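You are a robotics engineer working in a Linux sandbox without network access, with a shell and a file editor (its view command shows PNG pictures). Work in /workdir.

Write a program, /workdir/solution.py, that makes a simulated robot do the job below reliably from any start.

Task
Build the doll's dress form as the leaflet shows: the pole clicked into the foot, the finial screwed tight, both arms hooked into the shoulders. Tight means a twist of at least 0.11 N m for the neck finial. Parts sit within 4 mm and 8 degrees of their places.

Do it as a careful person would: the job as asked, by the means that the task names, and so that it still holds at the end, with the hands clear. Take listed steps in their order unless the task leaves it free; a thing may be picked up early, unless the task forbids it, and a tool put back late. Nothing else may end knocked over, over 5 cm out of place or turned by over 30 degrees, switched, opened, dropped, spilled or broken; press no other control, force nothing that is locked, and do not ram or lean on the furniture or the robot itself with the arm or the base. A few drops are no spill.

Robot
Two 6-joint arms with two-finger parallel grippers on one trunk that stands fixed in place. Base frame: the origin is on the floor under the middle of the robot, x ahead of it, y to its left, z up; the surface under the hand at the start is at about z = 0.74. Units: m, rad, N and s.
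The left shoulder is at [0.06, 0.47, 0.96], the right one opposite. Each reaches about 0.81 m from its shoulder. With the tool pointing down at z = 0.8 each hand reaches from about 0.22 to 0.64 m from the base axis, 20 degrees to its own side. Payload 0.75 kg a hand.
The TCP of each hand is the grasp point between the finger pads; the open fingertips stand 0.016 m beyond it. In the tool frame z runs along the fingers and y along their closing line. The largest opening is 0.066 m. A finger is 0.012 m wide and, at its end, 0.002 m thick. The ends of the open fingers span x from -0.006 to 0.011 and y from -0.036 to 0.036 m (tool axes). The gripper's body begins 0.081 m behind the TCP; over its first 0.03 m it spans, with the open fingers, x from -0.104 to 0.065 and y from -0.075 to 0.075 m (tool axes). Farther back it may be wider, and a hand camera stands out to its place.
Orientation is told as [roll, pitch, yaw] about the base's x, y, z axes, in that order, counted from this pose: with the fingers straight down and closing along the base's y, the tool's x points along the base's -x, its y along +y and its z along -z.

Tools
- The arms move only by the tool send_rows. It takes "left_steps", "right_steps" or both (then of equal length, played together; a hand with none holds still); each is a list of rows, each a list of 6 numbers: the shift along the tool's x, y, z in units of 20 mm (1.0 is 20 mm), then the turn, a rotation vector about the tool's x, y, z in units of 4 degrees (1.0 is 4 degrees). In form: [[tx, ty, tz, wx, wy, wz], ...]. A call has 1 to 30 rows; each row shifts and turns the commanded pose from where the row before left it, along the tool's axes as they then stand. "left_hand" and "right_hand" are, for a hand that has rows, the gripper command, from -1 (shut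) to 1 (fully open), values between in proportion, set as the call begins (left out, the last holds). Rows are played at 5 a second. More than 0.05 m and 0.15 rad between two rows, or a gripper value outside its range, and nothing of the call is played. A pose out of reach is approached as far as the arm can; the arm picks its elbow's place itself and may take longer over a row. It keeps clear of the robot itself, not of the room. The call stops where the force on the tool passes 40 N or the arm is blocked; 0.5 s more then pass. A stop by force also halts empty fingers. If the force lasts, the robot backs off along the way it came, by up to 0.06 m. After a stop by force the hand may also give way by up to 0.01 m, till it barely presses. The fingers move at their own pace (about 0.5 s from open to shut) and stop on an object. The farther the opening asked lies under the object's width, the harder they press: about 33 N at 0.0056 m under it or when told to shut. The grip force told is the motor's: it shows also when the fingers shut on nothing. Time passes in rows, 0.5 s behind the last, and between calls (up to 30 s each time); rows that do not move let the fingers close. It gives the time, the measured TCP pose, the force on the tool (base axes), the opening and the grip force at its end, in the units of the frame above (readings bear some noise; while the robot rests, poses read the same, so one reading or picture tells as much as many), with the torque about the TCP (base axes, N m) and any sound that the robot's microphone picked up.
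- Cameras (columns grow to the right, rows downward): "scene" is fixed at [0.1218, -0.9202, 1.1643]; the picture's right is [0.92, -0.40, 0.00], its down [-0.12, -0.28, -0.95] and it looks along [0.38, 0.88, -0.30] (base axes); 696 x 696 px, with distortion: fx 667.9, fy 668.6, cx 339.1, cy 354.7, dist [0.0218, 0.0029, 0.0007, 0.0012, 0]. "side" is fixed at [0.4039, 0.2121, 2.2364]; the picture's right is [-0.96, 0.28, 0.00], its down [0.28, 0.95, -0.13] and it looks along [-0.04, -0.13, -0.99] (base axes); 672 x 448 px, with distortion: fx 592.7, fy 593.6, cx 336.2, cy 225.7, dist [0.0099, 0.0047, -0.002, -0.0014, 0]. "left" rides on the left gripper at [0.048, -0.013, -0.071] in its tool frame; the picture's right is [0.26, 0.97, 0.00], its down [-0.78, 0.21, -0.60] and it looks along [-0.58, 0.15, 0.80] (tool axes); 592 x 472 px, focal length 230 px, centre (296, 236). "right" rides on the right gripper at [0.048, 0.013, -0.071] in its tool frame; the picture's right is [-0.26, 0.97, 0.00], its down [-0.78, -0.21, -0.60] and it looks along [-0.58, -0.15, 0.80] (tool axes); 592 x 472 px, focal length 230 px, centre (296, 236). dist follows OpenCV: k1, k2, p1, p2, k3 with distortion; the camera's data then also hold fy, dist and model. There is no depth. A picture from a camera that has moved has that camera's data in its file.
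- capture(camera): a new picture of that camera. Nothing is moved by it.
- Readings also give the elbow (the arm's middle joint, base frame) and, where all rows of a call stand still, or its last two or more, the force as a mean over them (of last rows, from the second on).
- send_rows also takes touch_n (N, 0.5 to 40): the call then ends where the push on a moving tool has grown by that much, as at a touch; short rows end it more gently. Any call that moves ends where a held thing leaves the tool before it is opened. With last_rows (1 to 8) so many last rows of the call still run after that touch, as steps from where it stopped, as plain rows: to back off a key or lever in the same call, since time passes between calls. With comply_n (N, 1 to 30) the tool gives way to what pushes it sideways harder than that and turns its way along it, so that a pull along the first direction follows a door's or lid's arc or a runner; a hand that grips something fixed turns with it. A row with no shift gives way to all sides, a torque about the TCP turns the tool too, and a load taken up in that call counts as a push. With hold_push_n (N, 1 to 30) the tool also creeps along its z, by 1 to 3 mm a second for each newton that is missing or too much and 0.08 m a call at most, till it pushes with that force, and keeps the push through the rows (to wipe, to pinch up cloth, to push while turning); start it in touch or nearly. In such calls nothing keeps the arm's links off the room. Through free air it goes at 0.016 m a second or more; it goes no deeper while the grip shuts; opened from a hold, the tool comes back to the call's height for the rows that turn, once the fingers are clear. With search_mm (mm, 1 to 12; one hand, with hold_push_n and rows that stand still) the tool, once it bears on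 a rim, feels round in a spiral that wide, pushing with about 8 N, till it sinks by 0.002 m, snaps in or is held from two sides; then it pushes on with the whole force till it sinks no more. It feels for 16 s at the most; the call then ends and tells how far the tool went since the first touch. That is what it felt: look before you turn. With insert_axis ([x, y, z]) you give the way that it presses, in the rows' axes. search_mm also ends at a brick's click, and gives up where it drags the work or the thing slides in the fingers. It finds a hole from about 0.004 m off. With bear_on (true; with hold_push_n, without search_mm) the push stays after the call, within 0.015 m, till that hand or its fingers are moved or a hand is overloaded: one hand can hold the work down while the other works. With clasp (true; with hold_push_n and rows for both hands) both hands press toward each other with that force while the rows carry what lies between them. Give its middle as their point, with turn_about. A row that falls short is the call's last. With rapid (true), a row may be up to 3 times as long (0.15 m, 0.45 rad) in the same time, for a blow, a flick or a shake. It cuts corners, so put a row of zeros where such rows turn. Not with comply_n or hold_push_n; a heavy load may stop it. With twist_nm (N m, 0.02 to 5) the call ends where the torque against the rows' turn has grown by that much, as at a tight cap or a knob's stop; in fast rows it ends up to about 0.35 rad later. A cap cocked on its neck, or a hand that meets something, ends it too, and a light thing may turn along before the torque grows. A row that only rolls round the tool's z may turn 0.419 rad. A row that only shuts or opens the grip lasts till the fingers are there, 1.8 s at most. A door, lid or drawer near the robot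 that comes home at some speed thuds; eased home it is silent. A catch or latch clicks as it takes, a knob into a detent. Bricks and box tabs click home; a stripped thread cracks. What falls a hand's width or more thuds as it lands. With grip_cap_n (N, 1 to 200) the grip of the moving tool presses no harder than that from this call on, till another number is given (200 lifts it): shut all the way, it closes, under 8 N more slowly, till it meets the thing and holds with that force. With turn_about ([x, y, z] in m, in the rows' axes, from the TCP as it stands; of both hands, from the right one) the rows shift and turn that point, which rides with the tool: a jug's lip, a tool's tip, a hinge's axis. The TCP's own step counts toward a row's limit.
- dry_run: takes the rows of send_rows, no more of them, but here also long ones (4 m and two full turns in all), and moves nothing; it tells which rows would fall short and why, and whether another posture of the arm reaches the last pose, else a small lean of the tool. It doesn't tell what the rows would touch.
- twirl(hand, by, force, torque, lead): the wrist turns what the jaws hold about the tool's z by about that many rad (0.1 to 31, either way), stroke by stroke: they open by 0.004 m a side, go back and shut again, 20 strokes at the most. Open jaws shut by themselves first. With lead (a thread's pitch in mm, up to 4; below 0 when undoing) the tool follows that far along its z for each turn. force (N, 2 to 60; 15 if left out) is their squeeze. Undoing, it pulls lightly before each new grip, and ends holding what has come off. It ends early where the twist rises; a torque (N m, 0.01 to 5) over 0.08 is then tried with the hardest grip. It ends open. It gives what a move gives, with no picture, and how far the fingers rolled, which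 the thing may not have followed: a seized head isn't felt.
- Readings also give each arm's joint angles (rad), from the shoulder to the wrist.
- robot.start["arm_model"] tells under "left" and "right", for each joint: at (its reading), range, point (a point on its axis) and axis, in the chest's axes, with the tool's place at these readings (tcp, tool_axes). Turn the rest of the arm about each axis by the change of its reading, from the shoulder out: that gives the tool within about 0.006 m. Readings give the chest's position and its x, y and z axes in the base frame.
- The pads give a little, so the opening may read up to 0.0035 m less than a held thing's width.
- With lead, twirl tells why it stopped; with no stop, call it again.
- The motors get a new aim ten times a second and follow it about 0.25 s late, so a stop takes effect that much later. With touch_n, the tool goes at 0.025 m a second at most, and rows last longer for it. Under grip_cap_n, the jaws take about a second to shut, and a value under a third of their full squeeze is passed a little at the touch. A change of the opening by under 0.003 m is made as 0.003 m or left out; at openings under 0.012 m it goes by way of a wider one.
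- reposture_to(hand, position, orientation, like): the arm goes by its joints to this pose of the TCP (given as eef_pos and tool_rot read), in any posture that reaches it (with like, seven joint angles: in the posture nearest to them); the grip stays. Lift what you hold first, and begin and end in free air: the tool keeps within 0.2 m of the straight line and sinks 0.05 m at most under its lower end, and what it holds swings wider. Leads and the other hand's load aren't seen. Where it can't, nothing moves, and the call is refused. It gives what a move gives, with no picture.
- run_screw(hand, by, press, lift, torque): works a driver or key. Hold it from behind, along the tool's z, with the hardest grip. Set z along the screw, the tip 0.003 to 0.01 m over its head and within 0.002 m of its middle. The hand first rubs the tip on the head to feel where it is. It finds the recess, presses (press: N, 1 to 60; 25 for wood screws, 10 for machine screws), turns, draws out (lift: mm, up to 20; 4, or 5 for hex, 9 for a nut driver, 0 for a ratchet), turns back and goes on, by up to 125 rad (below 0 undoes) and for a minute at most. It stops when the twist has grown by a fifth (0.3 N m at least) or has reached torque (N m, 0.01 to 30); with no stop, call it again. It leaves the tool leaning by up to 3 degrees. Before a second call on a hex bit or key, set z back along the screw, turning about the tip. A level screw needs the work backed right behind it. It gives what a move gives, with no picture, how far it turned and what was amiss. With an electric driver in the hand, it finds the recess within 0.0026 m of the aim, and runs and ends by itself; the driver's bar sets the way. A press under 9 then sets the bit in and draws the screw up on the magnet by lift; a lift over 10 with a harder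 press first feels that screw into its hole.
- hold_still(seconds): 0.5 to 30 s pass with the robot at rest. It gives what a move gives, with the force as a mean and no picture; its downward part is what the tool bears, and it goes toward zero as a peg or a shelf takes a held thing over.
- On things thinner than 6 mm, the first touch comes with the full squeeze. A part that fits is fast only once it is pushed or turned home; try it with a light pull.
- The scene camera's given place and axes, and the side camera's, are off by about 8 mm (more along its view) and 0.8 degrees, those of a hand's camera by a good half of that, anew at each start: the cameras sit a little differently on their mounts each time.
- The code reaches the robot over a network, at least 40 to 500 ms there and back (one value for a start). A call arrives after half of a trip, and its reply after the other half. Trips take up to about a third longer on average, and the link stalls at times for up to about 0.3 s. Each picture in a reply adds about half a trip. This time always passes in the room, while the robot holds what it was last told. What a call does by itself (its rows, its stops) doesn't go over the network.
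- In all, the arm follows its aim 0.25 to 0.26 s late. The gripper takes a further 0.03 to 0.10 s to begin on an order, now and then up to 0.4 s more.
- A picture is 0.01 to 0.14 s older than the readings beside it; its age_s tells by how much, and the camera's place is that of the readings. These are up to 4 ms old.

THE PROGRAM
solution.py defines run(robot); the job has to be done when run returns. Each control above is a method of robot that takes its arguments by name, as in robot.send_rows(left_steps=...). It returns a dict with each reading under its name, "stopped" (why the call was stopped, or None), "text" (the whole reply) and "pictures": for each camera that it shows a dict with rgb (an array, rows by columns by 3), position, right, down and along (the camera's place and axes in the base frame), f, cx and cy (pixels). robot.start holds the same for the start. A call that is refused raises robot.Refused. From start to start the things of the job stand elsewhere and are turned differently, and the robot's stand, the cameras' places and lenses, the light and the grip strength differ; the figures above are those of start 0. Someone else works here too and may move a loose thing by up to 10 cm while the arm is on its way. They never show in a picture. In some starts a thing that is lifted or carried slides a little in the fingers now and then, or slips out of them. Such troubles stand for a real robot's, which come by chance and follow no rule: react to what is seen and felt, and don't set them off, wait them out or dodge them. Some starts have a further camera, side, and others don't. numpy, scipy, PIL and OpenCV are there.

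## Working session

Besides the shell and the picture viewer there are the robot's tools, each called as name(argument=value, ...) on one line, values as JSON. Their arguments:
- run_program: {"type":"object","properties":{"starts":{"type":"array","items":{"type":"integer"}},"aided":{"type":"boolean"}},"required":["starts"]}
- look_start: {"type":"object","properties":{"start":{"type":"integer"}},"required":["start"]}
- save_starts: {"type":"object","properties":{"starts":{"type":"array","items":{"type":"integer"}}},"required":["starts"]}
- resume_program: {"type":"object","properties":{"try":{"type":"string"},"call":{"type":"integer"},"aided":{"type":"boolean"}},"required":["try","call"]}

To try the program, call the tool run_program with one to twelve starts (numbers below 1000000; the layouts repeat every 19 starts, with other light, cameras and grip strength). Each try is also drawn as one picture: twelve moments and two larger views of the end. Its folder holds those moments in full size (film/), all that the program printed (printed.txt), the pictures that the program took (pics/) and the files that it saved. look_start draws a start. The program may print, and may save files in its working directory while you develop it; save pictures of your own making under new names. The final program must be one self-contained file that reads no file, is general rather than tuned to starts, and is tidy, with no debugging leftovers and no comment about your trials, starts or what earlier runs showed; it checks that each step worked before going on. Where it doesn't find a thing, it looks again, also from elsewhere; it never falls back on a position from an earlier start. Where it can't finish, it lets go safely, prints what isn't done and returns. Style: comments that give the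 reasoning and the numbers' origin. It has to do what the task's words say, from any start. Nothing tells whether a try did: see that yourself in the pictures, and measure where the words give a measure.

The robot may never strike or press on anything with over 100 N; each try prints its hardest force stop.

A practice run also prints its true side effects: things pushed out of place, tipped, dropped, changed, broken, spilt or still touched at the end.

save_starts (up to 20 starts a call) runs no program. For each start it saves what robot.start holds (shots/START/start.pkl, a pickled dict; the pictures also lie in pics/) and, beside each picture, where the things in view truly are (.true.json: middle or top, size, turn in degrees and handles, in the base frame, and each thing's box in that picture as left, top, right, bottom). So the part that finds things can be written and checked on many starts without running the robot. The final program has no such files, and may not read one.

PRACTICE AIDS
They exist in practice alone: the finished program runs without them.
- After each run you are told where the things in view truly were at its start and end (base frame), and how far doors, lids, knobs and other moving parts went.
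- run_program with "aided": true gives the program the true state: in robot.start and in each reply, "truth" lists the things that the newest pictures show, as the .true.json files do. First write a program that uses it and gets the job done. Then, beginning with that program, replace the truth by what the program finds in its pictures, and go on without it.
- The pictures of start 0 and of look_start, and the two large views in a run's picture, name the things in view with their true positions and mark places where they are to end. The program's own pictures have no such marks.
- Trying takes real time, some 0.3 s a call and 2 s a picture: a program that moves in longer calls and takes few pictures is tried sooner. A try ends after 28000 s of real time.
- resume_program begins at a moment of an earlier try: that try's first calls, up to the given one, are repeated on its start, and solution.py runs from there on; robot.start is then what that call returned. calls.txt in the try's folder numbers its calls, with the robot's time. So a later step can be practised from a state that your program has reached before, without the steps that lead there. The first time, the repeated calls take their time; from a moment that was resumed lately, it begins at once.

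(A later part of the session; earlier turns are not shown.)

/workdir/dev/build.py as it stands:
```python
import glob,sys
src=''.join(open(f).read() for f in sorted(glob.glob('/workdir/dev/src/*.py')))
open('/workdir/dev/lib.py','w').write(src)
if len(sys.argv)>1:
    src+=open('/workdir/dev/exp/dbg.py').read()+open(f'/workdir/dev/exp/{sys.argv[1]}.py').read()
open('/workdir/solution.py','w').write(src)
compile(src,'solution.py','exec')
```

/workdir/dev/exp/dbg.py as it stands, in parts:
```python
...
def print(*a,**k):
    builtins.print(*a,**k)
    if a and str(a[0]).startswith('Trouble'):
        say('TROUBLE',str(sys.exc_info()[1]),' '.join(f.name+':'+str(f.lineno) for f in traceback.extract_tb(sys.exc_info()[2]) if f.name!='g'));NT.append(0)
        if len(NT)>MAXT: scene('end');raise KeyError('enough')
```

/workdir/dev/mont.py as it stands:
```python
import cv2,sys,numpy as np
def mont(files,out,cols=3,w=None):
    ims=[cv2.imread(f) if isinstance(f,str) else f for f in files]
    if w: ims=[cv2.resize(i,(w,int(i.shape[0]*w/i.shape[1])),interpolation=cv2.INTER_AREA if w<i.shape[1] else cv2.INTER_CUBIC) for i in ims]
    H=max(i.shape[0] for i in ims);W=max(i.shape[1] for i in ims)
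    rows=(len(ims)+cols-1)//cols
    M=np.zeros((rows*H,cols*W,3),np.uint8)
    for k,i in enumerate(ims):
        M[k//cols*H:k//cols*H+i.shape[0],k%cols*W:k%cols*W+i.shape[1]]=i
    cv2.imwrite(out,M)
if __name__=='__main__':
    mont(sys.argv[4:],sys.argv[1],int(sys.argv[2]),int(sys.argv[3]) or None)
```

```bash
cd /workdir/dev; cat src/a_head.py src/b_arm.py src/g_move.py src/h_room.py | head -c 29500
```

```text
"""Build the doll's dress form as the leaflet shows."""
import collections
import contextlib
import copy
import functools
import itertools

import cv2
import numpy as np

TABLE = 0.74              # height of the bench, from the task's text
MM = 1e-3
DEG = np.pi / 180
X, Y, Z = np.eye(3)


class Stuck(Exception):
    """A step could not be done."""


class Lost(Stuck):
    """A part is not where it was thought to be."""


# ---------------------------------------------------------------------------
# Poses are 4 x 4 matrices.

def unit(v):
    return v / np.maximum(np.linalg.norm(v, axis=-1, keepdims=True), 1e-12)


def norm(v):
    return float(np.linalg.norm(v))


def rot(vector):
    return cv2.Rodrigues(np.asarray(vector, float))[0]


def rotvec(R):
    return cv2.Rodrigues(np.ascontiguousarray(R[:3, :3]))[0].ravel()


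def pose(p=(0, 0, 0), R=np.eye(3)):
    T = np.eye(4)
    T[:3, :3], T[:3, 3] = R, p
    return T


def inv(T):
    return pose(-T[:3, :3].T @ T[:3, 3], T[:3, :3].T)


def apply(T, points):
    return np.asarray(points) @ T[:3, :3].T + T[:3, 3]


def moved(T, shift=(0, 0, 0), turn=(0, 0, 0)):
    """T shifted, and turned about its own origin, both in the outer frame's axes."""
    return pose(T[:3, 3] + shift, rot(turn) @ T[:3, :3])


def nudged(T, step, pivot):
    """T shifted, and turned about a pivot, all in its own axes."""
    return T @ moved(pose(pivot), step[:3], step[3:]) @ pose(-pivot)


def offset(T, goal):
    """The shift and the turn that `moved` needs to take T to the goal."""
    return np.r_[goal[:3, 3] - T[:3, 3], rotvec(goal[:3, :3] @ T[:3, :3].T)]


def apart(T, U):
    """The distance between two poses, with turns counted at 0.2 m, the length of a hand."""
    return norm(offset(T, U) * np.repeat([1, 0.2], 3))


def wrap(angle, period=2 * np.pi):
    return (angle + period / 2) % period - period / 2


def heading(v):
    return float(np.arctan2(v[1], v[0]))


def level(azimuth):
    return np.array([np.cos(azimuth), np.sin(azimuth), 0.0])


DOWN = np.diag([-1.0, 1.0, -1.0])      # the tool's axes at roll = pitch = yaw = 0


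def hand_pose(p, azimuth, tilt):
    """Fingers down, then tipped by `tilt` toward `azimuth`; the closing line stays level."""
    return pose(p, rot(azimuth * Z) @ rot(-tilt * Y) @ DOWN)


# ---------------------------------------------------------------------------
# The arms

JOINTS = [0, 1, 3, 4, 5, 6]            # the third of the seven readings is always zero
LINK_TO_TOOL = np.array([[0, 0, 1.0], [0, 1, 0], [-1, 0, 0]])


class Arm:
    """Kinematics of one arm, and what is known of its state.

    `bias` (added to the joint readings), `base` (how the whole arm sits askew) and `mount`
    (the camera on the tool) are found from the pictures, see Calibration.
    """

    # Fitted to where moves end: by how much (rad) a joint sags per metre of the hand's lever,
    # and by how much it trails its command, without load and per metre of that lever.
    SAG = np.array([0, 52, 26, 78, 22, 0]) * 1e-3
    FRICTION, GEAR_FRICTION = np.array([[2, 2, 6.5, 2.5, 2.5, 1.5], [0, 39, 0, 0, 0, 0]]) * 1e-3
    STIFFNESS = np.array([100, 240, 450, 60, 200, 10])   # N m per rad, from readings while pressing

    def __init__(self, name, start):
        self.name = name
        self.side = 1 if name == "right" else -1      # the left arm is the right one's mirror image
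        model = start["arm_model"][name]
        points = np.array(model["point"]) + np.round(start["chest position"], 3)
        tcp = np.array(model["tcp"]) + np.round(start["chest position"], 3)
        self.shoulder = points[1]
        upper = points[3] - points[1]
        self.lengths = norm(upper), norm(points[5] - points[3]), norm(tcp - points[5])
        self.crank = np.arccos(upper[2] / norm(upper)) - model["at"][1]
        self.limits = np.array(model["range"])[JOINTS]
        self.q = np.array(model["at"])[JOINTS]
        self.bias, self.base = np.zeros(6), np.eye(4)
        self.command, self.astray = self.fk(self.q), True      # the commanded pose, and whether that is a guess
        self.told_mount = inv(self.command) @ camera_pose(start["pictures"][name])
        self.mount = self.told_mount
        self.droop = np.zeros(6)                      # what `lead` leaves over, learnt from where moves end
        self.held = None
        self.mat_colour = None
        self.read(start)

    def frames(self, q):
        """The tool's pose, and a point on each joint's axis with that axis."""
        upper, fore, tool = self.lengths
        swung = rot(self.side * q[0] * Z)
        forearm = swung @ rot((q[1] + q[2] - np.pi / 2) * Y)
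        rolled = forearm @ rot(self.side * q[3] * X)
        hand = rolled @ rot(q[4] * Y) @ rot(self.side * q[5] * X)
        elbow = self.shoulder + upper * swung @ [np.sin(q[1] + self.crank), 0, np.cos(q[1] + self.crank)]
        wrist = elbow + fore * forearm[:, 0]
        points = np.array([self.shoulder, self.shoulder, elbow, wrist, wrist, wrist])
        axes = np.array([self.side * Z, swung[:, 1], swung[:, 1], self.side * forearm[:, 0],
                         rolled[:, 1], self.side * hand[:, 0]])
        T = pose(wrist + tool * hand[:, 0], hand @ LINK_TO_TOOL)
        return self.base @ T, apply(self.base, points), axes @ self.base[:3, :3].T

    def fk(self, q):
        return self.frames(q)[0]

    def told(self, q):
        """The tool's pose as the robot itself reckons it."""
        return inv(self.base) @ self.fk(q)

    def jacobian(self, q, point=(0, 0, 0)):
        """How a point of the tool (tool axes) shifts, and the tool turns, with the joints."""
        T, points, axes = self.frames(q)
        return np.r_[np.cross(axes, apply(T, point) - points).T, axes.T]

    def ik(self, T):
        """Joint angles with the elbow up and the wrist bent down, or None if out of reach."""
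        upper, fore, tool = self.lengths
        T = inv(self.base) @ T
        v = T[:3, 3] - tool * T[:3, 2] - self.shoulder
        r = norm(v)
        if not 0.1 < r < upper + fore:
            return None
        lean = np.arccos(v[2] / r) - np.arccos((upper ** 2 + r ** 2 - fore ** 2) / (2 * upper * r))
        bend = np.arccos((r ** 2 - upper ** 2 - fore ** 2) / (2 * upper * fore))
        forearm = rot(heading(v) * Z) @ rot((lean + bend - np.pi / 2) * Y)
        W = forearm.T @ T[:3, :3] @ LINK_TO_TOOL.T
        return np.array([self.side * heading(v), lean - self.crank, bend + self.crank,
                         self.side * np.arctan2(W[1, 0], -W[2, 0]), np.arccos(np.clip(W[0, 0], -1, 1)),
                         self.side * np.arctan2(W[0, 1], W[0, 2])])

    def ease(self, T):
        """How far (rad) the posture for T is from a joint's end, a stretched elbow or a straight wrist."""
        q = self.ik(T)
        if q is None:
            return -1.0
        ends = np.minimum(q - self.bias - self.limits[:, 0], self.limits[:, 1] - q + self.bias)
        return min(ends.min(), q[2] - self.crank - 0.2, q[4] - 0.15, 2.5 - abs(q[3]))

    def lead(self, q, way=0):
        """The command that lets the joints rest at the readings q, when they last went this way (-1 to 1 each)."""
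        lever = self.jacobian(q, -0.1 * Z)[2]
        return self.told(q + self.droop + self.SAG * lever + way * (self.FRICTION + self.GEAR_FRICTION * np.abs(lever)))

    def read(self, reply):
        """Take over a reply. The TCP's position is told finer than the joint angles, so it refines them."""
        q = np.array(reply[self.name + "_joint angles"])[JOINTS]
        J = self.jacobian(q)[:3]
        miss = np.array(reply[self.name + "_eef_pos"]) - self.told(q)[:3, 3]
        self.q = q + J.T @ np.linalg.solve(J @ J.T + 0.01 * np.eye(3), miss)
        self.gap = reply[self.name + "_finger_gap"]
        self.force = np.array(reply[self.name + "_force"])

    @property
    def tool(self):
        """Where the tool truly is."""
        return self.fk(self.q + self.bias)

    @property
    def aim(self):
        """The joint angles of the commanded pose."""
        return self.ik(self.base @ self.command)

    def release(self):
        """Note that the held part is free now, where the hand has it."""
        part, self.held = self.held, None
        part.pose = self.tool @ part.pose
        return part

    def outward(self, point):
        return heading(point - self.shoulder)


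def camera_pose(picture):
    U, _, V = np.linalg.svd(np.c_[picture["right"], picture["down"], picture["along"]])
    return pose(picture["position"], U @ V)


# ---------------------------------------------------------------------------
# Moving the hands

OPEN = 0.066


def line(arm, start, goal, pace):
    """Joint angles along a straight way, or None if it leaves the arm's reach."""
    step = offset(start, goal)
    n = int(max(norm(step[:3]) / pace, norm(step[3:]) / (4 * pace))) + 1
    path = [arm.ik(moved(start, k * step[:3], k * step[3:])) for k in np.arange(1, n + 1) / n]
    return None if any(q is None for q in path) else path


def arc(arm, start, goal, pace):
    """Joint angles straight from one posture to another, easing off and in."""
    a, b = arm.ik(start), arm.ik(goal)
    n = int(1.3 * max(norm(goal[:3, 3] - start[:3, 3]) / pace, np.abs(b - a).max() / (4 * pace))) + 1
    t = np.arange(1, n + 1) / n
    return list(a + np.outer(t - np.sin(2 * np.pi * t) / (4 * np.pi), b - a))


def backed(T, distance):
    return moved(T, -distance * T[:3, 2])


class Body:
    """Both arms, moved in terms of where their tools truly are."""

    def __init__(self, robot):
        self.robot = robot
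        self.left, self.right = self.arms = [Arm(name, robot.start) for name in ("left", "right")]
        self.calibration = Calibration(self.arms)
        self.reply, self.sounds = robot.start, ""
        for arm in self.arms:
            self.regain(arm)

    def other(self, arm):
        return self.left if arm is self.right else self.right

    def hear(self, reply):
        self.reply = reply
        self.sounds += str(reply.get("heard", ""))
        for arm in self.arms:
            arm.read(reply)

    def picture(self, arm):
        return self.robot.capture(camera=arm.name)["pictures"][arm.name]

    def look(self, arm):
        """A new view, placed by the arm's own readings: their error then cancels for what that arm does."""
        return View(self.picture(arm), arm.tool @ arm.mount, arm, self.arms)

    def send(self, arm, commands, gap=None, **options):
        """Lead the commanded pose through `commands`. False if the robot stopped on the way."""
        if gap is not None:
            options[arm.name + "_hand"] = float(np.clip(2 * gap / OPEN - 1, -1, 1))
        commands = collections.deque(commands)
        while commands:
            rows, T = [], arm.command
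            while commands and len(rows) < 30:
                step = offset(T, commands[0])
                roll = np.abs(np.r_[step[:3], np.cross(step[3:], T[:3, 2])]).max() < 1e-8
                n = int(max(norm(step[:3]) / 0.048, norm(step[3:]) / (0.41 if roll else 0.145))) + 1    # a row's limits
                row = np.r_[step[:3] @ T[:3, :3] / 0.02, step[3:] @ T[:3, :3] / (4 * DEG)] / n
                rows.append(row.round(6).tolist())
                T = commands.popleft() if n == 1 else moved(T, step[:3] / n, step[3:] / n)
            reply = self.robot.send_rows(**{arm.name + "_steps": rows}, **options)
            self.hear(reply)
            arm.command = T
            for hand in self.arms:
                if reply["stopped"] or hand.name + " hand out of reach" in reply["text"] or hand is arm and arm.astray:
                    self.regain(hand)
            for hand in self.arms:
                if hand.held and hand.gap < 0.3 * hand.held.width:
                    raise Lost("the %s slipped out of the fingers" % hand.release().name)
            if reply["stopped"]:
                return False
        return True

    def regain(self, arm):
        """Name the commanded pose anew. Rows count from it, and it is unknown at the start and after a stop."""
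        T = arm.lead(arm.q)
        M = T[:3, :3] @ DOWN
        angles = [np.arctan2(M[2, 1], M[2, 2]), -np.arcsin(M[2, 0]), np.arctan2(M[1, 0], M[0, 0])]
        try:
            self.hear(self.robot.reposture_to(hand=arm.name, position=T[:3, 3].tolist(),
                                              orientation=[float(a) for a in angles],
                                              like=np.insert(arm.q, 2, 0).tolist()))
            arm.command, arm.astray = T, False
        except self.robot.Refused:                       # too close to the trunk; the next move tries again
            arm.command, arm.astray = arm.told(arm.q), True

    def follow(self, arm, path, free=True, **options):
        """Take the joints along `path`, each one's command leading by its friction."""
        commands, way, mark = [], np.zeros(6), arm.q + arm.bias
        for q in path:
            going = np.abs(q - mark) > 1e-3
            way, mark = np.where(going, np.sign(q - mark), way), np.where(going, q, mark)
            commands.append(arm.lead(q - arm.bias, way))
        # Shoulder and elbow would creep on under their lead, so most of it is taken off once they are there.
        rest = arm.lead(path[-1] - arm.bias, way * (1, 0.3, 0.3, 1, 1, 1))
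        done = self.send(arm, commands + [commands[-1]] * 2 + [rest], **options)
        if free and not done:
            raise Stuck("the %s hand was stopped on its way" % arm.name)
        if free:
            arm.droop = np.clip(0.9 * arm.droop + 0.3 * (path[-1] - arm.bias - arm.q) * np.abs(way), -0.01, 0.01)
        return done

    def press(self, arm, force, point):
        """Change the command so that a point of the tool, which bears on something, pushes with this force."""
        torque = arm.jacobian(arm.q, point)[:3].T @ (force + arm.force)
        return self.send(arm, [arm.told(arm.aim + 0.7 * torque / arm.STIFFNESS)] * 2)

    def glide(self, arm, goal, pace=0.02, **options):
        path = line(arm, arm.tool, goal, pace)
        if path is None:
            raise Stuck("a pose is out of reach")
        return self.follow(arm, path, **options)

    def trim(self, arm, goal, point=np.zeros(3), across=0.8 * MM, up=2.5 * MM, turn=1 * DEG, tries=5):
        """Bring a point of the tool to its place at `goal` within these tolerances."""
        for left in range(tries, -1, -1):
            miss = offset(arm.tool @ pose(point), goal @ pose(point))
            if norm(miss[:2]) < across and abs(miss[2]) < up and norm(miss[3:]) < turn:
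                return True
            if left:
                # The shoulder sticks most and does little but lift, so it stays out while the height will do.
                used = [0, 2, 3, 4, 5] if abs(miss[2]) < up else list(range(6))
                weight = 1 / np.r_[across, across, 2 * up, [turn] * 3]
                q = arm.q + arm.bias
                q[used] += np.linalg.lstsq(arm.jacobian(q, point)[:, used] * weight[:, None], miss * weight)[0]
                self.follow(arm, [q])
        return False

    def grip(self, arm, gap, force=200):
        self.send(arm, [arm.command] * (2 if force == 200 else 5), gap, grip_cap_n=force)

    def roll(self, arm, angle, step=0.4, **options):
        """Turn the last joint alone, which keeps the tool's axis exactly where it is."""
        turns = np.linspace(0, angle, 2 + int(abs(angle) / step))[1:]
        return self.send(arm, [arm.command @ pose(R=rot(a * Z)) for a in turns], **options)


# ---------------------------------------------------------------------------
# The bench: what lies where, and ways through it

FOREARM = 0.045           # half the thickness of forearm and wrist


class Bench(Body):
    def __init__(self, robot):
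        super().__init__(robot)
        self.parts = kit()
        self.foot, self.pole, *self.blocks, self.finial = self.parts[:-2]
        self.shoulder, self.doll_arms = self.blocks[-2], self.parts[-2:]
        self.built = {self.foot: np.eye(4)}              # the form so far, in the foot's frame
        self.furnishing = None

    def home(self, arm):
        return hand_pose((0.33, -0.3 * arm.side, 0.98), 25 * DEG * arm.side, 15 * DEG)

    def place_of(self, part):
        if part in self.built:
            return None if self.foot.pose is None else self.foot.pose @ self.built[part]
        return next((arm.tool @ part.pose for arm in self.arms if arm.held is part), part.pose)

    def things(self, but=()):
        return [(part, T) for part in self.parts if part not in but and (T := self.place_of(part)) is not None]

    def solids(self, but=()):
        return np.concatenate([NO_SOLIDS] + [carried(T, part.shape.solids) for part, T in self.things(but)])

    def obstacles(self, but=()):
        """Points on all that the hands must keep off."""
        fixed = self.furnishing.points if self.furnishing else np.zeros((0, 3))
        return np.concatenate([apply(T, part.shape.points) for part, T in self.things(but)] + [fixed])

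    def arm_points(self, arm, T):
        elbow, wrist = arm.frames(arm.ik(T))[1][2:4]
        forearm = np.linspace(elbow, wrist, 10)[:, None] + FOREARM * np.r_[np.eye(3), -np.eye(3)]
        return np.r_[apply(T, hand_shape(round(arm.gap / MM)).points), forearm.reshape(-1, 3)]

    def clearance(self, arm, poses, points, gap, load=None, tips=True, floor=True):
        """The least room that an arm, with a `load` (shape, pose in the tool), has at these poses.

        The fingers are known and placed best, so their room counts threefold.
        """
        shape = hand_shape(round(gap / MM), tips)
        if load:
            shape = Shape(parts=[(shape, np.eye(4)), load])
        room, wall = 0.1, self.furnishing.wall if self.furnishing else np.inf
        for T in poses:
            if arm.ik(T) is None:
                return -1.0
            own, near = apply(T, shape.points), apply(inv(T), points)
            near = near[((near > shape.points.min(0) - abs(room)) & (near < shape.points.max(0) + abs(room))).all(1)]
            elbow, wrist = arm.frames(arm.ik(T))[1][2:4]
            share = np.clip((points - elbow) @ (wrist - elbow) / arm.lengths[1] ** 2, 0, 1)
            room = min(room, own[:, 2].min() - TRAY * floor, wall - max(own[:, 1].max(), wrist[1] + FOREARM),
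                       np.maximum(own[:, 0] - 0.18, own[:, 2] - 0.84).min(),         # the robot's own stand
                       np.linalg.norm(points - elbow - np.outer(share, wrist - elbow), axis=1).min(initial=1) - FOREARM,
                       distance(shape.solids[6:], near).min(initial=1),
                       3 * distance(shape.solids[:6], near).min(initial=1))
        return room

    def travel(self, arm, goal, gap=None, may_ask=True):
        """Go to a pose through free air, by way of poses above and behind its ends if need be.

        With `may_ask`, the other hand is sent out of the way where it hinders.
        """
        if arm.ik(goal) is None:
            raise Stuck("a pose is out of reach")
        other, start = self.other(arm), arm.tool
        load = arm.held and (arm.held.shape, arm.held.pose)
        if may_ask and self.clearance(arm, [goal], self.arm_points(other, other.tool), OPEN, load, floor=False) < 0.02:
            self.park(other)
        points = np.r_[self.obstacles([arm.held]), self.arm_points(other, other.tool)]

        def room(poses):
            return self.clearance(arm, poses, points, max(arm.gap, gap or 0), load)

        def ways_out(T):
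            return [[]] + [[via] for via in (moved(T, 0.06 * Z), backed(T, 0.07), backed(moved(T, 0.07 * Z), 0.08),
                                             moved(T, 0.08 * level(arm.outward(T[:3, 3]) + np.pi)))
                           if arm.ease(via) > 0 and room([via]) > 0.015]

        need, best = min(0.02, 0.8 * room([start]), 0.8 * room([goal])), (-np.inf, None)
        routes = [[start] + a + middle + b + [goal] for middle in ([], [self.home(arm)])
                  for a in ways_out(start) for b in ways_out(goal)]
        for route in sorted(routes, key=len):
            legs = list(zip(route, route[1:]))
            least = room([arm.fk(q) for leg in legs for q in arc(arm, *leg, 0.025)])
            best = max(best, (least, legs), key=lambda b: b[0])
            if least >= need:
                break
        if best[0] < 0.5 * need and may_ask:
            self.park(other)
            return self.travel(arm, goal, gap, False)
        if best[0] < min(need, 0.003):
            raise Stuck("no free way for the %s hand" % arm.name)
        return self.follow(arm, [q for leg in best[1] for q in arc(arm, *leg, 0.04)], gap=gap)

    def park(self, arm):
        if apart(arm.tool, self.home(arm)) > 0.02:
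            self.travel(arm, self.home(arm), may_ask=False)

    def aimed(self, arm, target, azimuth, elevation, reach):
        """The pose from which the camera sees `target` clear above the fingertips."""
        T = hand_pose((0, 0, 0), azimuth, 75 * DEG - elevation)
        sight = level(azimuth) * np.cos(elevation) - Z * np.sin(elevation)
        return moved(T, target - reach * sight - (T @ arm.mount)[:3, 3])

    def watch(self, arm, target, elevation, azimuth=None, reach=0.16, busy=(), anew=False):
        """Bring this hand's camera to bear on a point, out of the way of the other hand at the poses `busy`.

        With `anew` it looks from another side than it does now.
        """
        if arm.held:
            raise Stuck("the %s hand is not free" % arm.name)
        other = self.other(arm)
        points = np.concatenate([self.obstacles()] + [self.arm_points(other, T) for T in [other.tool, *busy]])
        azimuth = arm.outward(target) if azimuth is None else azimuth
        options = sorted(itertools.product((0, -20, 20, -40, 40, -60, 60), (0, 15, -15, 30), (0, 2, 4, 7, 11)),
                         key=lambda o: abs(o[0]) / 10 + abs(o[1]) / 5 + o[2])
        for turn, rise, further in options:
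            T = self.aimed(arm, target, azimuth + turn * DEG, elevation + rise * DEG, reach + further * 0.01)
            if anew and T[:3, 1] @ arm.tool[:3, 1] > np.cos(35 * DEG):
                continue
            if arm.ease(T) > 0.1 and self.clearance(arm, [T], points, OPEN) > 0.025:
                if apart(arm.tool, T) > 0.015 or arm.gap < 0.06:
                    self.travel(arm, T, OPEN, may_ask=False)
                return
        raise Stuck("no place to look from")
```

```bash
cd /workdir/dev; python3 build.py; cp /workdir/solution.py sol_060.py; rm -rf src_060; cp -r src src_060; grep -n -E "open\(|pickle|truth|TAP" /workdir/solution.py; wc /workdir/solution.py
```

```text
 1869 12938 98491 /workdir/solution.py
```

run_program(starts=[142,143,144,145])

```text
start 142: the program ran to its end; ended at 937 s after 511 calls; force stops 0; side effects: none; picture: runs/060_start142/film.png
truly, at the start (base frame, m): dress form foot middle [0.48, 0.01, 0.754], turned -90.0 degrees; pole sleeve middle [0.642, -0.368, 0.765], turned 12.0 degrees; hip block middle [0.35, 0.195, 0.768], turned -90.0 degrees; waist disc middle [0.383, 0.344, 0.749], turned -115.0 degrees; waist block middle [0.45, 0.195, 0.759], turned -90.0 degrees; waist disc middle [0.47, 0.305, 0.749], turned 65.0 degrees; chest block middle [0.55, 0.195, 0.763], turned -90.0 degrees; shoulder block middle [0.55, 0.33, 0.755], turned -90.0 degrees; neck block middle [0.55, -0.26, 0.757], turned -90.0 degrees; padded arm middle [0.415, -0.223, 0.753], turned -90.0 degrees; padded arm middle [0.415, -0.308, 0.753], turned -90.0 degrees; square pole middle [0.452, -0.14, 0.762], turned -90.0 degrees; neck finial middle [0.55, -0.2, 0.761], turned -90.0 degrees; form block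 tray middle [0.45, 0.26, 0.746], turned -90.0 degrees; form fittings tray middle [0.45, -0.24, 0.748], turned -90.0 degrees
truly, at the end (base frame, m): dress form foot middle [0.342, 0.059, 0.754], turned 2.0 degrees; pole sleeve middle [0.342, 0.06, 0.797], turned -179.0 degrees; hip block middle [0.342, 0.059, 0.844], turned 1.0 degrees; waist disc middle [0.342, 0.059, 0.909], turned 1.0 degrees; waist block middle [0.342, 0.059, 0.89], turned 2.0 degrees; waist disc middle [0.342, 0.059, 0.872], turned -179.0 degrees; chest block middle [0.341, 0.059, 0.931], turned 0.0 degrees; shoulder block middle [0.341, 0.059, 0.959], turned 0.0 degrees; neck block middle [0.342, 0.059, 0.981], turned -1.0 degrees; padded arm middle [0.297, 0.059, 0.914], turned 180.0 degrees; padded arm middle [0.386, 0.059, 0.914], turned 0.0 degrees; square pole middle [0.342, 0.059, 0.878], turned 2.0 degrees; neck finial middle [0.342, 0.059, 1.009], turned -119.0 degrees; form block tray middle [0.451, 0.262, 0.746], turned -90.0 degrees; form fittings tray middle [0.45, -0.24, 0.748], turned -90.0 degrees; bobbin case middle [0.4, -0.62, 0.747], turned -90.0 degrees

start 143: the program ran to its end; ended at 2662 s after 1403 calls; force stops 0; side effects: none; picture: runs/060_start143/film.png
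truly, at the start (base frame, m): dress form foot middle [0.38, 0.11, 0.754], turned -90.0 degrees; pole sleeve middle [0.47, -0.212, 0.77], turned -73.0 degrees; hip block middle [0.25, 0.295, 0.768], turned -90.0 degrees; waist disc middle [0.25, 0.43, 0.749], turned -90.0 degrees; waist block middle [0.35, 0.295, 0.759], turned -90.0 degrees; waist disc middle [0.367, 0.403, 0.749], turned -163.0 degrees; chest block middle [0.45, 0.295, 0.763], turned -90.0 degrees; shoulder block middle [0.45, 0.43, 0.755], turned -90.0 degrees; neck block middle [0.527, -0.175, 0.752], turned 25.0 degrees; padded arm middle [0.315, -0.123, 0.753], turned -90.0 degrees; padded arm middle [0.315, -0.208, 0.753], turned -90.0 degrees; square pole middle [0.352, -0.04, 0.762], turned -90.0 degrees; neck finial middle [0.45, -0.1, 0.761], turned -90.0 degrees; form fittings tray middle [0.35, -0.14, 0.748], turned -90.0 degrees; form block tray middle [0.35, 0.36, 0.746], turned -90.0 degrees; leaflet middle [0.673, -0.184, 0.873], turned -92.0 degrees
truly, at the end (base frame, m): dress form foot middle [0.328, 0.099, 0.754], turned 3.0 degrees; pole sleeve middle [0.328, 0.099, 0.797], turned 2.0 degrees; hip block middle [0.328, 0.099, 0.844], turned 2.0 degrees; waist disc middle [0.328, 0.099, 0.872], turned 1.0 degrees; waist block middle [0.328, 0.099, 0.89], turned 2.0 degrees; waist disc middle [0.328, 0.099, 0.909], turned -179.0 degrees; chest block middle [0.328, 0.099, 0.931], turned 0.0 degrees; shoulder block middle [0.328, 0.099, 0.959], turned 1.0 degrees; neck block middle [0.328, 0.099, 0.981], turned -179.0 degrees; padded arm middle [0.373, 0.096, 0.914], turned 1.0 degrees; padded arm middle [0.283, 0.098, 0.914], turned -179.0 degrees; square pole middle [0.328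, 0.099, 0.878], turned 92.0 degrees; neck finial middle [0.328, 0.099, 1.009], turned -123.0 degrees; form block tray middle [0.35, 0.36, 0.746], turned -90.0 degrees; form fittings tray middle [0.35, -0.14, 0.748], turned -90.0 degrees; bobbin case middle [0.3, -0.52, 0.747], turned -90.0 degrees
Trouble: the chest has moved.
Trouble: the neck does not go in.
Trouble: the neck does not go in.
Trouble: the neck does not go in.
Trouble: the neck does not go in.

start 144: the program ran to its end; ended at 1064 s after 587 calls; force stops 0; side effects: none; picture: runs/060_start144/film.png
truly, at the start (base frame, m): dress form foot middle [0.43, 0.11, 0.754], turned -90.0 degrees; pole sleeve middle [0.529, -0.322, 0.765], turned 122.0 degrees; hip block middle [0.3, 0.295, 0.768], turned -90.0 degrees; waist disc middle [0.285, 0.412, 0.749], turned -107.0 degrees; waist block middle [0.4, 0.295, 0.759], turned -90.0 degrees; waist disc middle [0.396, 0.468, 0.749], turned -2.0 degrees; chest block middle [0.5, 0.295, 0.763], turned -90.0 degrees; shoulder block middle [0.5, 0.43, 0.755], turned -90.0 degrees; neck block middle [0.579, -0.186, 0.752], turned 144.0 degrees; padded arm middle [0.365, -0.123, 0.753], turned -90.0 degrees; padded arm middle [0.365, -0.208, 0.753], turned -90.0 degrees; square pole middle [0.402, -0.04, 0.762], turned -90.0 degrees; neck finial middle [0.5, -0.1, 0.761], turned -90.0 degrees; form fittings tray middle [0.4, -0.14, 0.748], turned -90.0 degrees; form block tray middle [0.4, 0.36, 0.746], turned -90.0 degrees; leaflet middle [0.733, -0.126, 0.873], turned -86.0 degrees
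truly, at the end (base frame, m): dress form foot middle [0.334, 0.095, 0.754], turned 3.0 degrees; pole sleeve middle [0.334, 0.095, 0.797], turned -86.0 degrees; hip block middle [0.334, 0.095, 0.844], turned 1.0 degrees; waist disc middle [0.334, 0.095, 0.872], turned 1.0 degrees; waist block middle [0.334, 0.095, 0.89], turned 1.0 degrees; waist disc middle [0.334, 0.095, 0.909], turned 0.0 degrees; chest block middle [0.334, 0.095, 0.931], turned 0.0 degrees; shoulder block middle [0.334, 0.095, 0.959], turned 0.0 degrees; neck block middle [0.334, 0.095, 0.981], turned -90.0 degrees; padded arm middle [0.378, 0.095, 0.914], turned 0.0 degrees; padded arm middle [0.289, 0.094, 0.914], turned -180.0 degrees; square pole middle [0.334, 0.095, 0.878], turned 92.0 degrees; neck finial middle [0.334, 0.095, 1.009], turned -143.0 degrees; form block tray middle [0.401, 0.358, 0.746], turned -90.0 degrees; form fittings tray middle [0.4, -0.14, 0.748], turned -90.0 degrees; bobbin case middle [0.35, -0.52, 0.747], turned -90.0 degrees
Trouble: the hip has moved.

start 145: the program ran to its end; ended at 995 s after 539 calls; force stops 0; side effects: none; picture: runs/060_start145/film.png
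truly, at the start (base frame, m): dress form foot middle [0.43, 0.01, 0.754], turned -90.0 degrees; pole sleeve middle [0.512, -0.423, 0.765], turned -93.0 degrees; hip block middle [0.3, 0.195, 0.768], turned -90.0 degrees; waist disc middle [0.321, 0.315, 0.749], turned 42.0 degrees; waist block middle [0.4, 0.195, 0.759], turned -90.0 degrees; waist disc middle [0.4, 0.33, 0.749], turned -90.0 degrees; chest block middle [0.5, 0.195, 0.763], turned -90.0 degrees; shoulder block middle [0.5, 0.33, 0.755], turned -90.0 degrees; neck block middle [0.584, -0.286, 0.752], turned 117.0 degrees; padded arm middle [0.365, -0.223, 0.753], turned -90.0 degrees; padded arm middle [0.365, -0.308, 0.753], turned -90.0 degrees; square pole middle [0.402, -0.14, 0.762], turned -90.0 degrees; neck finial middle [0.5, -0.2, 0.761], turned -90.0 degrees; form block tray middle [0.4, 0.26, 0.746], turned -90.0 degrees; form fittings tray middle [0.4, -0.24, 0.748], turned -90.0 degrees
truly, at the end (base frame, m): dress form foot middle [0.344, 0.047, 0.754], turned 6.0 degrees; pole sleeve middle [0.344, 0.048, 0.797], turned 2.0 degrees; hip block middle [0.343, 0.047, 0.844], turned 3.0 degrees; waist disc middle [0.344, 0.047, 0.872], turned -177.0 degrees; waist block middle [0.343, 0.047, 0.89], turned 2.0 degrees; waist disc middle [0.343, 0.048, 0.909], turned 2.0 degrees; chest block middle [0.343, 0.048, 0.931], turned 1.0 degrees; shoulder block middle [0.344, 0.048, 0.959], turned 2.0 degrees; neck block middle [0.344, 0.048, 0.981], turned -89.0 degrees; padded arm middle [0.388, 0.049, 0.914], turned 2.0 degrees; padded arm middle [0.299, 0.046, 0.914], turned -178.0 degrees; square pole middle [0.344, 0.047, 0.878], turned 5.0 degrees; neck finial middle [0.344,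 0.047, 1.009], turned -108.0 degrees; form block tray middle [0.399, 0.26, 0.746], turned -90.0 degrees; form fittings tray middle [0.4, -0.24, 0.748], turned -90.0 degrees; bobbin cover middle [0.445, -0.625, 0.758], turned -90.0 degrees
```

```bash
uptime; ps aux --sort=-%cpu | head -8; free -m; df -h /workdir | tail -1; cd /workdir/runs; for d in 051_start13[0-5] 060*; do echo $d $(stat -c '%y' $d/solution.py | cut -c12-19) $(stat -c '%y' $d/calls.txt | cut -c12-19) $(ls $d/pics | wc -l) $(ls -tr $d/pics | head -1 | xargs -I{} stat -c '%y' $d/pics/{} | cut -c12-19) $(ls -tr $d/pics | tail -1 | xargs -I{} stat -c '%y' $d/pics/{} | cut -c12-19); done
```

```text
 07:37:32 up 21:45,  0 users,  load average: 0.00, 0.02, 0.00
USER       PID %CPU %MEM    VSZ   RSS TTY      STAT START   TIME COMMAND
root         1  0.5  0.3  67496 14724 ?        S<Ll Dec24   6:43 /process_api --firecracker-init --addr 0.0.0.0:2024 --max-ws-buffer-size 32768 --block-local-connections --log-vsock-port 5002 --control-vsock-port 5001 --listen-vsock-port 2024 --tcp-readiness-only --auth-required
root     13654  0.2  0.0      0     0 ?        I    07:32   0:00 [kdamond.0]
root     12718  0.0  0.0      0     0 ?        I    04:11   0:01 [kworker/1:2-virtio_vsock]
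root        43  0.0  0.0      0     0 ?        SN   Dec24   0:10 [khugepaged]
root     13211  0.0  0.0      0     0 ?        I    05:30   0:00 [kworker/0:1-virtio_vsock]
root        15  0.0  0.0      0     0 ?        I    Dec24   0:06 [rcu_preempt]
               total        used        free      shared  buff/cache   available
Mem:            3984         344        3668          13         191        3640
Swap:              0           0           0
/dev/vda        252G   15G   68G  18% /
051_start130 03:04:06 00:00:00 222 00:00:00 00:00:00
051_start131 03:04:04 00:00:00 230 00:00:00 00:00:00
051_start132 03:02:39 00:00:00 228 00:00:00 00:00:00
051_start133 03:03:20 00:00:00 232 00:00:00 00:00:00
051_start134 03:03:23 00:00:00 220 00:00:00 00:00:00
051_start135 03:02:40 00:00:00 260 00:00:00 00:00:00
060_start142 06:09:58 00:00:00 212 00:00:00 00:00:00
060_start143 06:09:56 00:00:00 584 00:00:00 00:00:00
060_start144 06:09:58 00:00:00 242 00:00:00 00:00:00
060_start145 06:09:57 00:00:00 224 00:00:00 00:00:00
```

View /workdir/runs/060_start143/film.png

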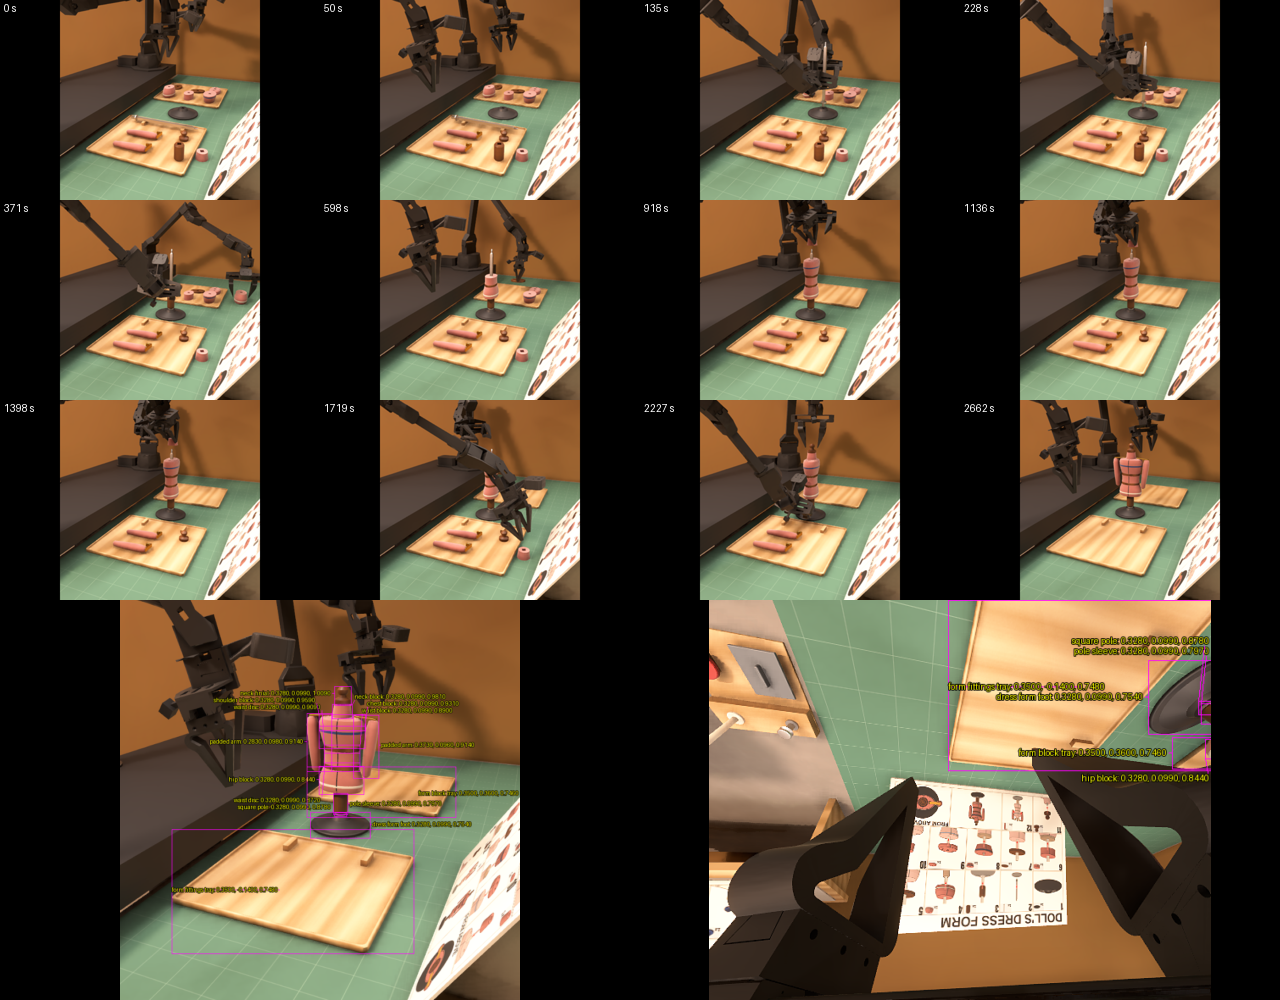

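```bash
cd /workdir/runs/060_start143; awk '{print}' calls.txt | awk -F'[ :]+' 'NR>=395 && NR<=470' | cut -c1-150; ls pics | head -5; sed -n '/^def squared/,/^# ----/p' /workdir/dev/src/f_vision.py | head -50
```

```text
395 826.2 s send_rows
396 828.1 s send_rows
397 829.8 s send_rows
398 831.5 s send_rows
399 831.8 s capture
400 832.1 s capture
401 839.3 s send_rows
402 840.9 s send_rows
403 841.1 s capture
404 842.9 s send_rows
405 844.4 s send_rows
406 846.0 s send_rows
407 847.5 s send_rows
408 849.0 s send_rows
409 850.5 s send_rows
410 852.0 s send_rows
411 854.3 s send_rows
412 856.2 s send_rows
413 857.9 s send_rows
414 859.6 s send_rows
415 859.8 s capture
416 860.1 s capture
417 867.2 s send_rows
418 869.0 s send_rows
419 869.2 s capture
420 870.9 s send_rows
421 872.5 s send_rows
422 874.0 s send_rows
423 875.5 s send_rows
424 877.0 s send_rows
425 878.5 s send_rows
426 880.0 s send_rows
427 882.0 s send_rows
428 883.9 s send_rows
429 885.6 s send_rows
430 887.5 s send_rows
431 887.7 s capture
432 888.1 s capture
433 895.3 s send_rows
434 896.8 s send_rows
435 897.0 s capture
436 898.8 s send_rows
437 900.4 s send_rows
438 901.9 s send_rows
439 903.4 s send_rows
440 905.6 s send_rows
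441 907.3 s send_rows
442 908.8 s send_rows
443 909.1 s capture
444 909.4 s capture
445 916.6 s send_rows
446 918.3 s send_rows
447 918.5 s capture
448 920.4 s send_rows
449 922.0 s send_rows
450 923.5 s send_rows
451 925.0 s send_rows
452 926.5 s send_rows
453 928.5 s send_rows
454 930.6 s send_rows
455 932.3 s send_rows
456 934.0 s send_rows
457 934.2 s capture
458 934.5 s capture
459 941.8 s send_rows
460 943.3 s send_rows
461 943.5 s capture
462 945.3 s send_rows
463 946.9 s send_rows
464 948.4 s send_rows
465 950.4 s send_rows
466 952.6 s send_rows
467 954.3 s send_rows
468 955.5 s send_rows
469 960.4 s send_rows
470 960.6 s capture
000_left.json
000_left.png
000_right.json
000_right.png
000_scene.json
def squared(part, T, views):
    """T turned about the part's axis till the square hole in its top lies as the pictures show it."""
    angle = np.arange(48) * np.pi / 24
    # A circle of 6.2 mm runs outside the hole's sides and inside its dark corners.
    ring = apply(T, np.c_[6.2 * MM * np.cos(angle), 6.2 * MM * np.sin(angle), 0 * angle + part.height])
    wave = 0
    for view in views:
        uv, sight = view.project(ring), view.camera[:3, 3] - ring[0]
        if sample(view.margin, uv).min() > 2:
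            weight = max(0, sight @ T[:3, 2]) ** 2 / norm(sight) ** 4
            wave += weight * np.log(sample(view.rgb, uv).sum(1) + 12) @ np.exp(4j * angle)
    return T @ pose(R=rot(np.angle(wave) / 4 * Z))
```

```bash
cd /workdir/runs/060_start143; python3 - <<'EOF'
import glob,cv2,numpy as np,sys
sys.path.insert(0,'/workdir/dev')
from mont import mont
caps=[l.split() for l in open('calls.txt') if 'capture' in l]
files=[f for f in sorted(glob.glob('pics/*.png'),key=lambda f:int(f.split('/')[-1].split('_')[0])) if '/000_' not in f]
print(len(caps),len(files))
sel=[(c,f) for c,f in zip(caps,files) if 770<float(c[1])<900]
print([(c[1],f[5:]) for c,f in sel])
ims=[]
for c,f in sel[:12]:
    im=cv2.imread(f)[90:400,130:470];im=cv2.resize(im,None,fx=1.3,fy=1.3,interpolation=cv2.INTER_CUBIC)
    cv2.putText(im,c[1]+' '+f[5:],(4,16),0,0.55,(0,255,255),1);ims.append(im)
mont(ims,'/workdir/pics/v.png',4)
EOF
```

```text
288 288
[('771.6', '413_right.png'), ('797.6', '425_right.png'), ('800.2', '427_right.png'), ('800.5', '428_left.png'), ('812.8', '436_right.png'), ('813.2', '437_left.png'), ('822.3', '440_left.png'), ('831.8', '447_right.png'), ('832.1', '448_left.png'), ('841.1', '451_left.png'), ('859.8', '463_right.png'), ('860.1', '464_left.png'), ('869.2', '467_left.png'), ('887.7', '480_right.png'), ('888.1', '481_left.png'), ('897.0', '484_left.png')]
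```

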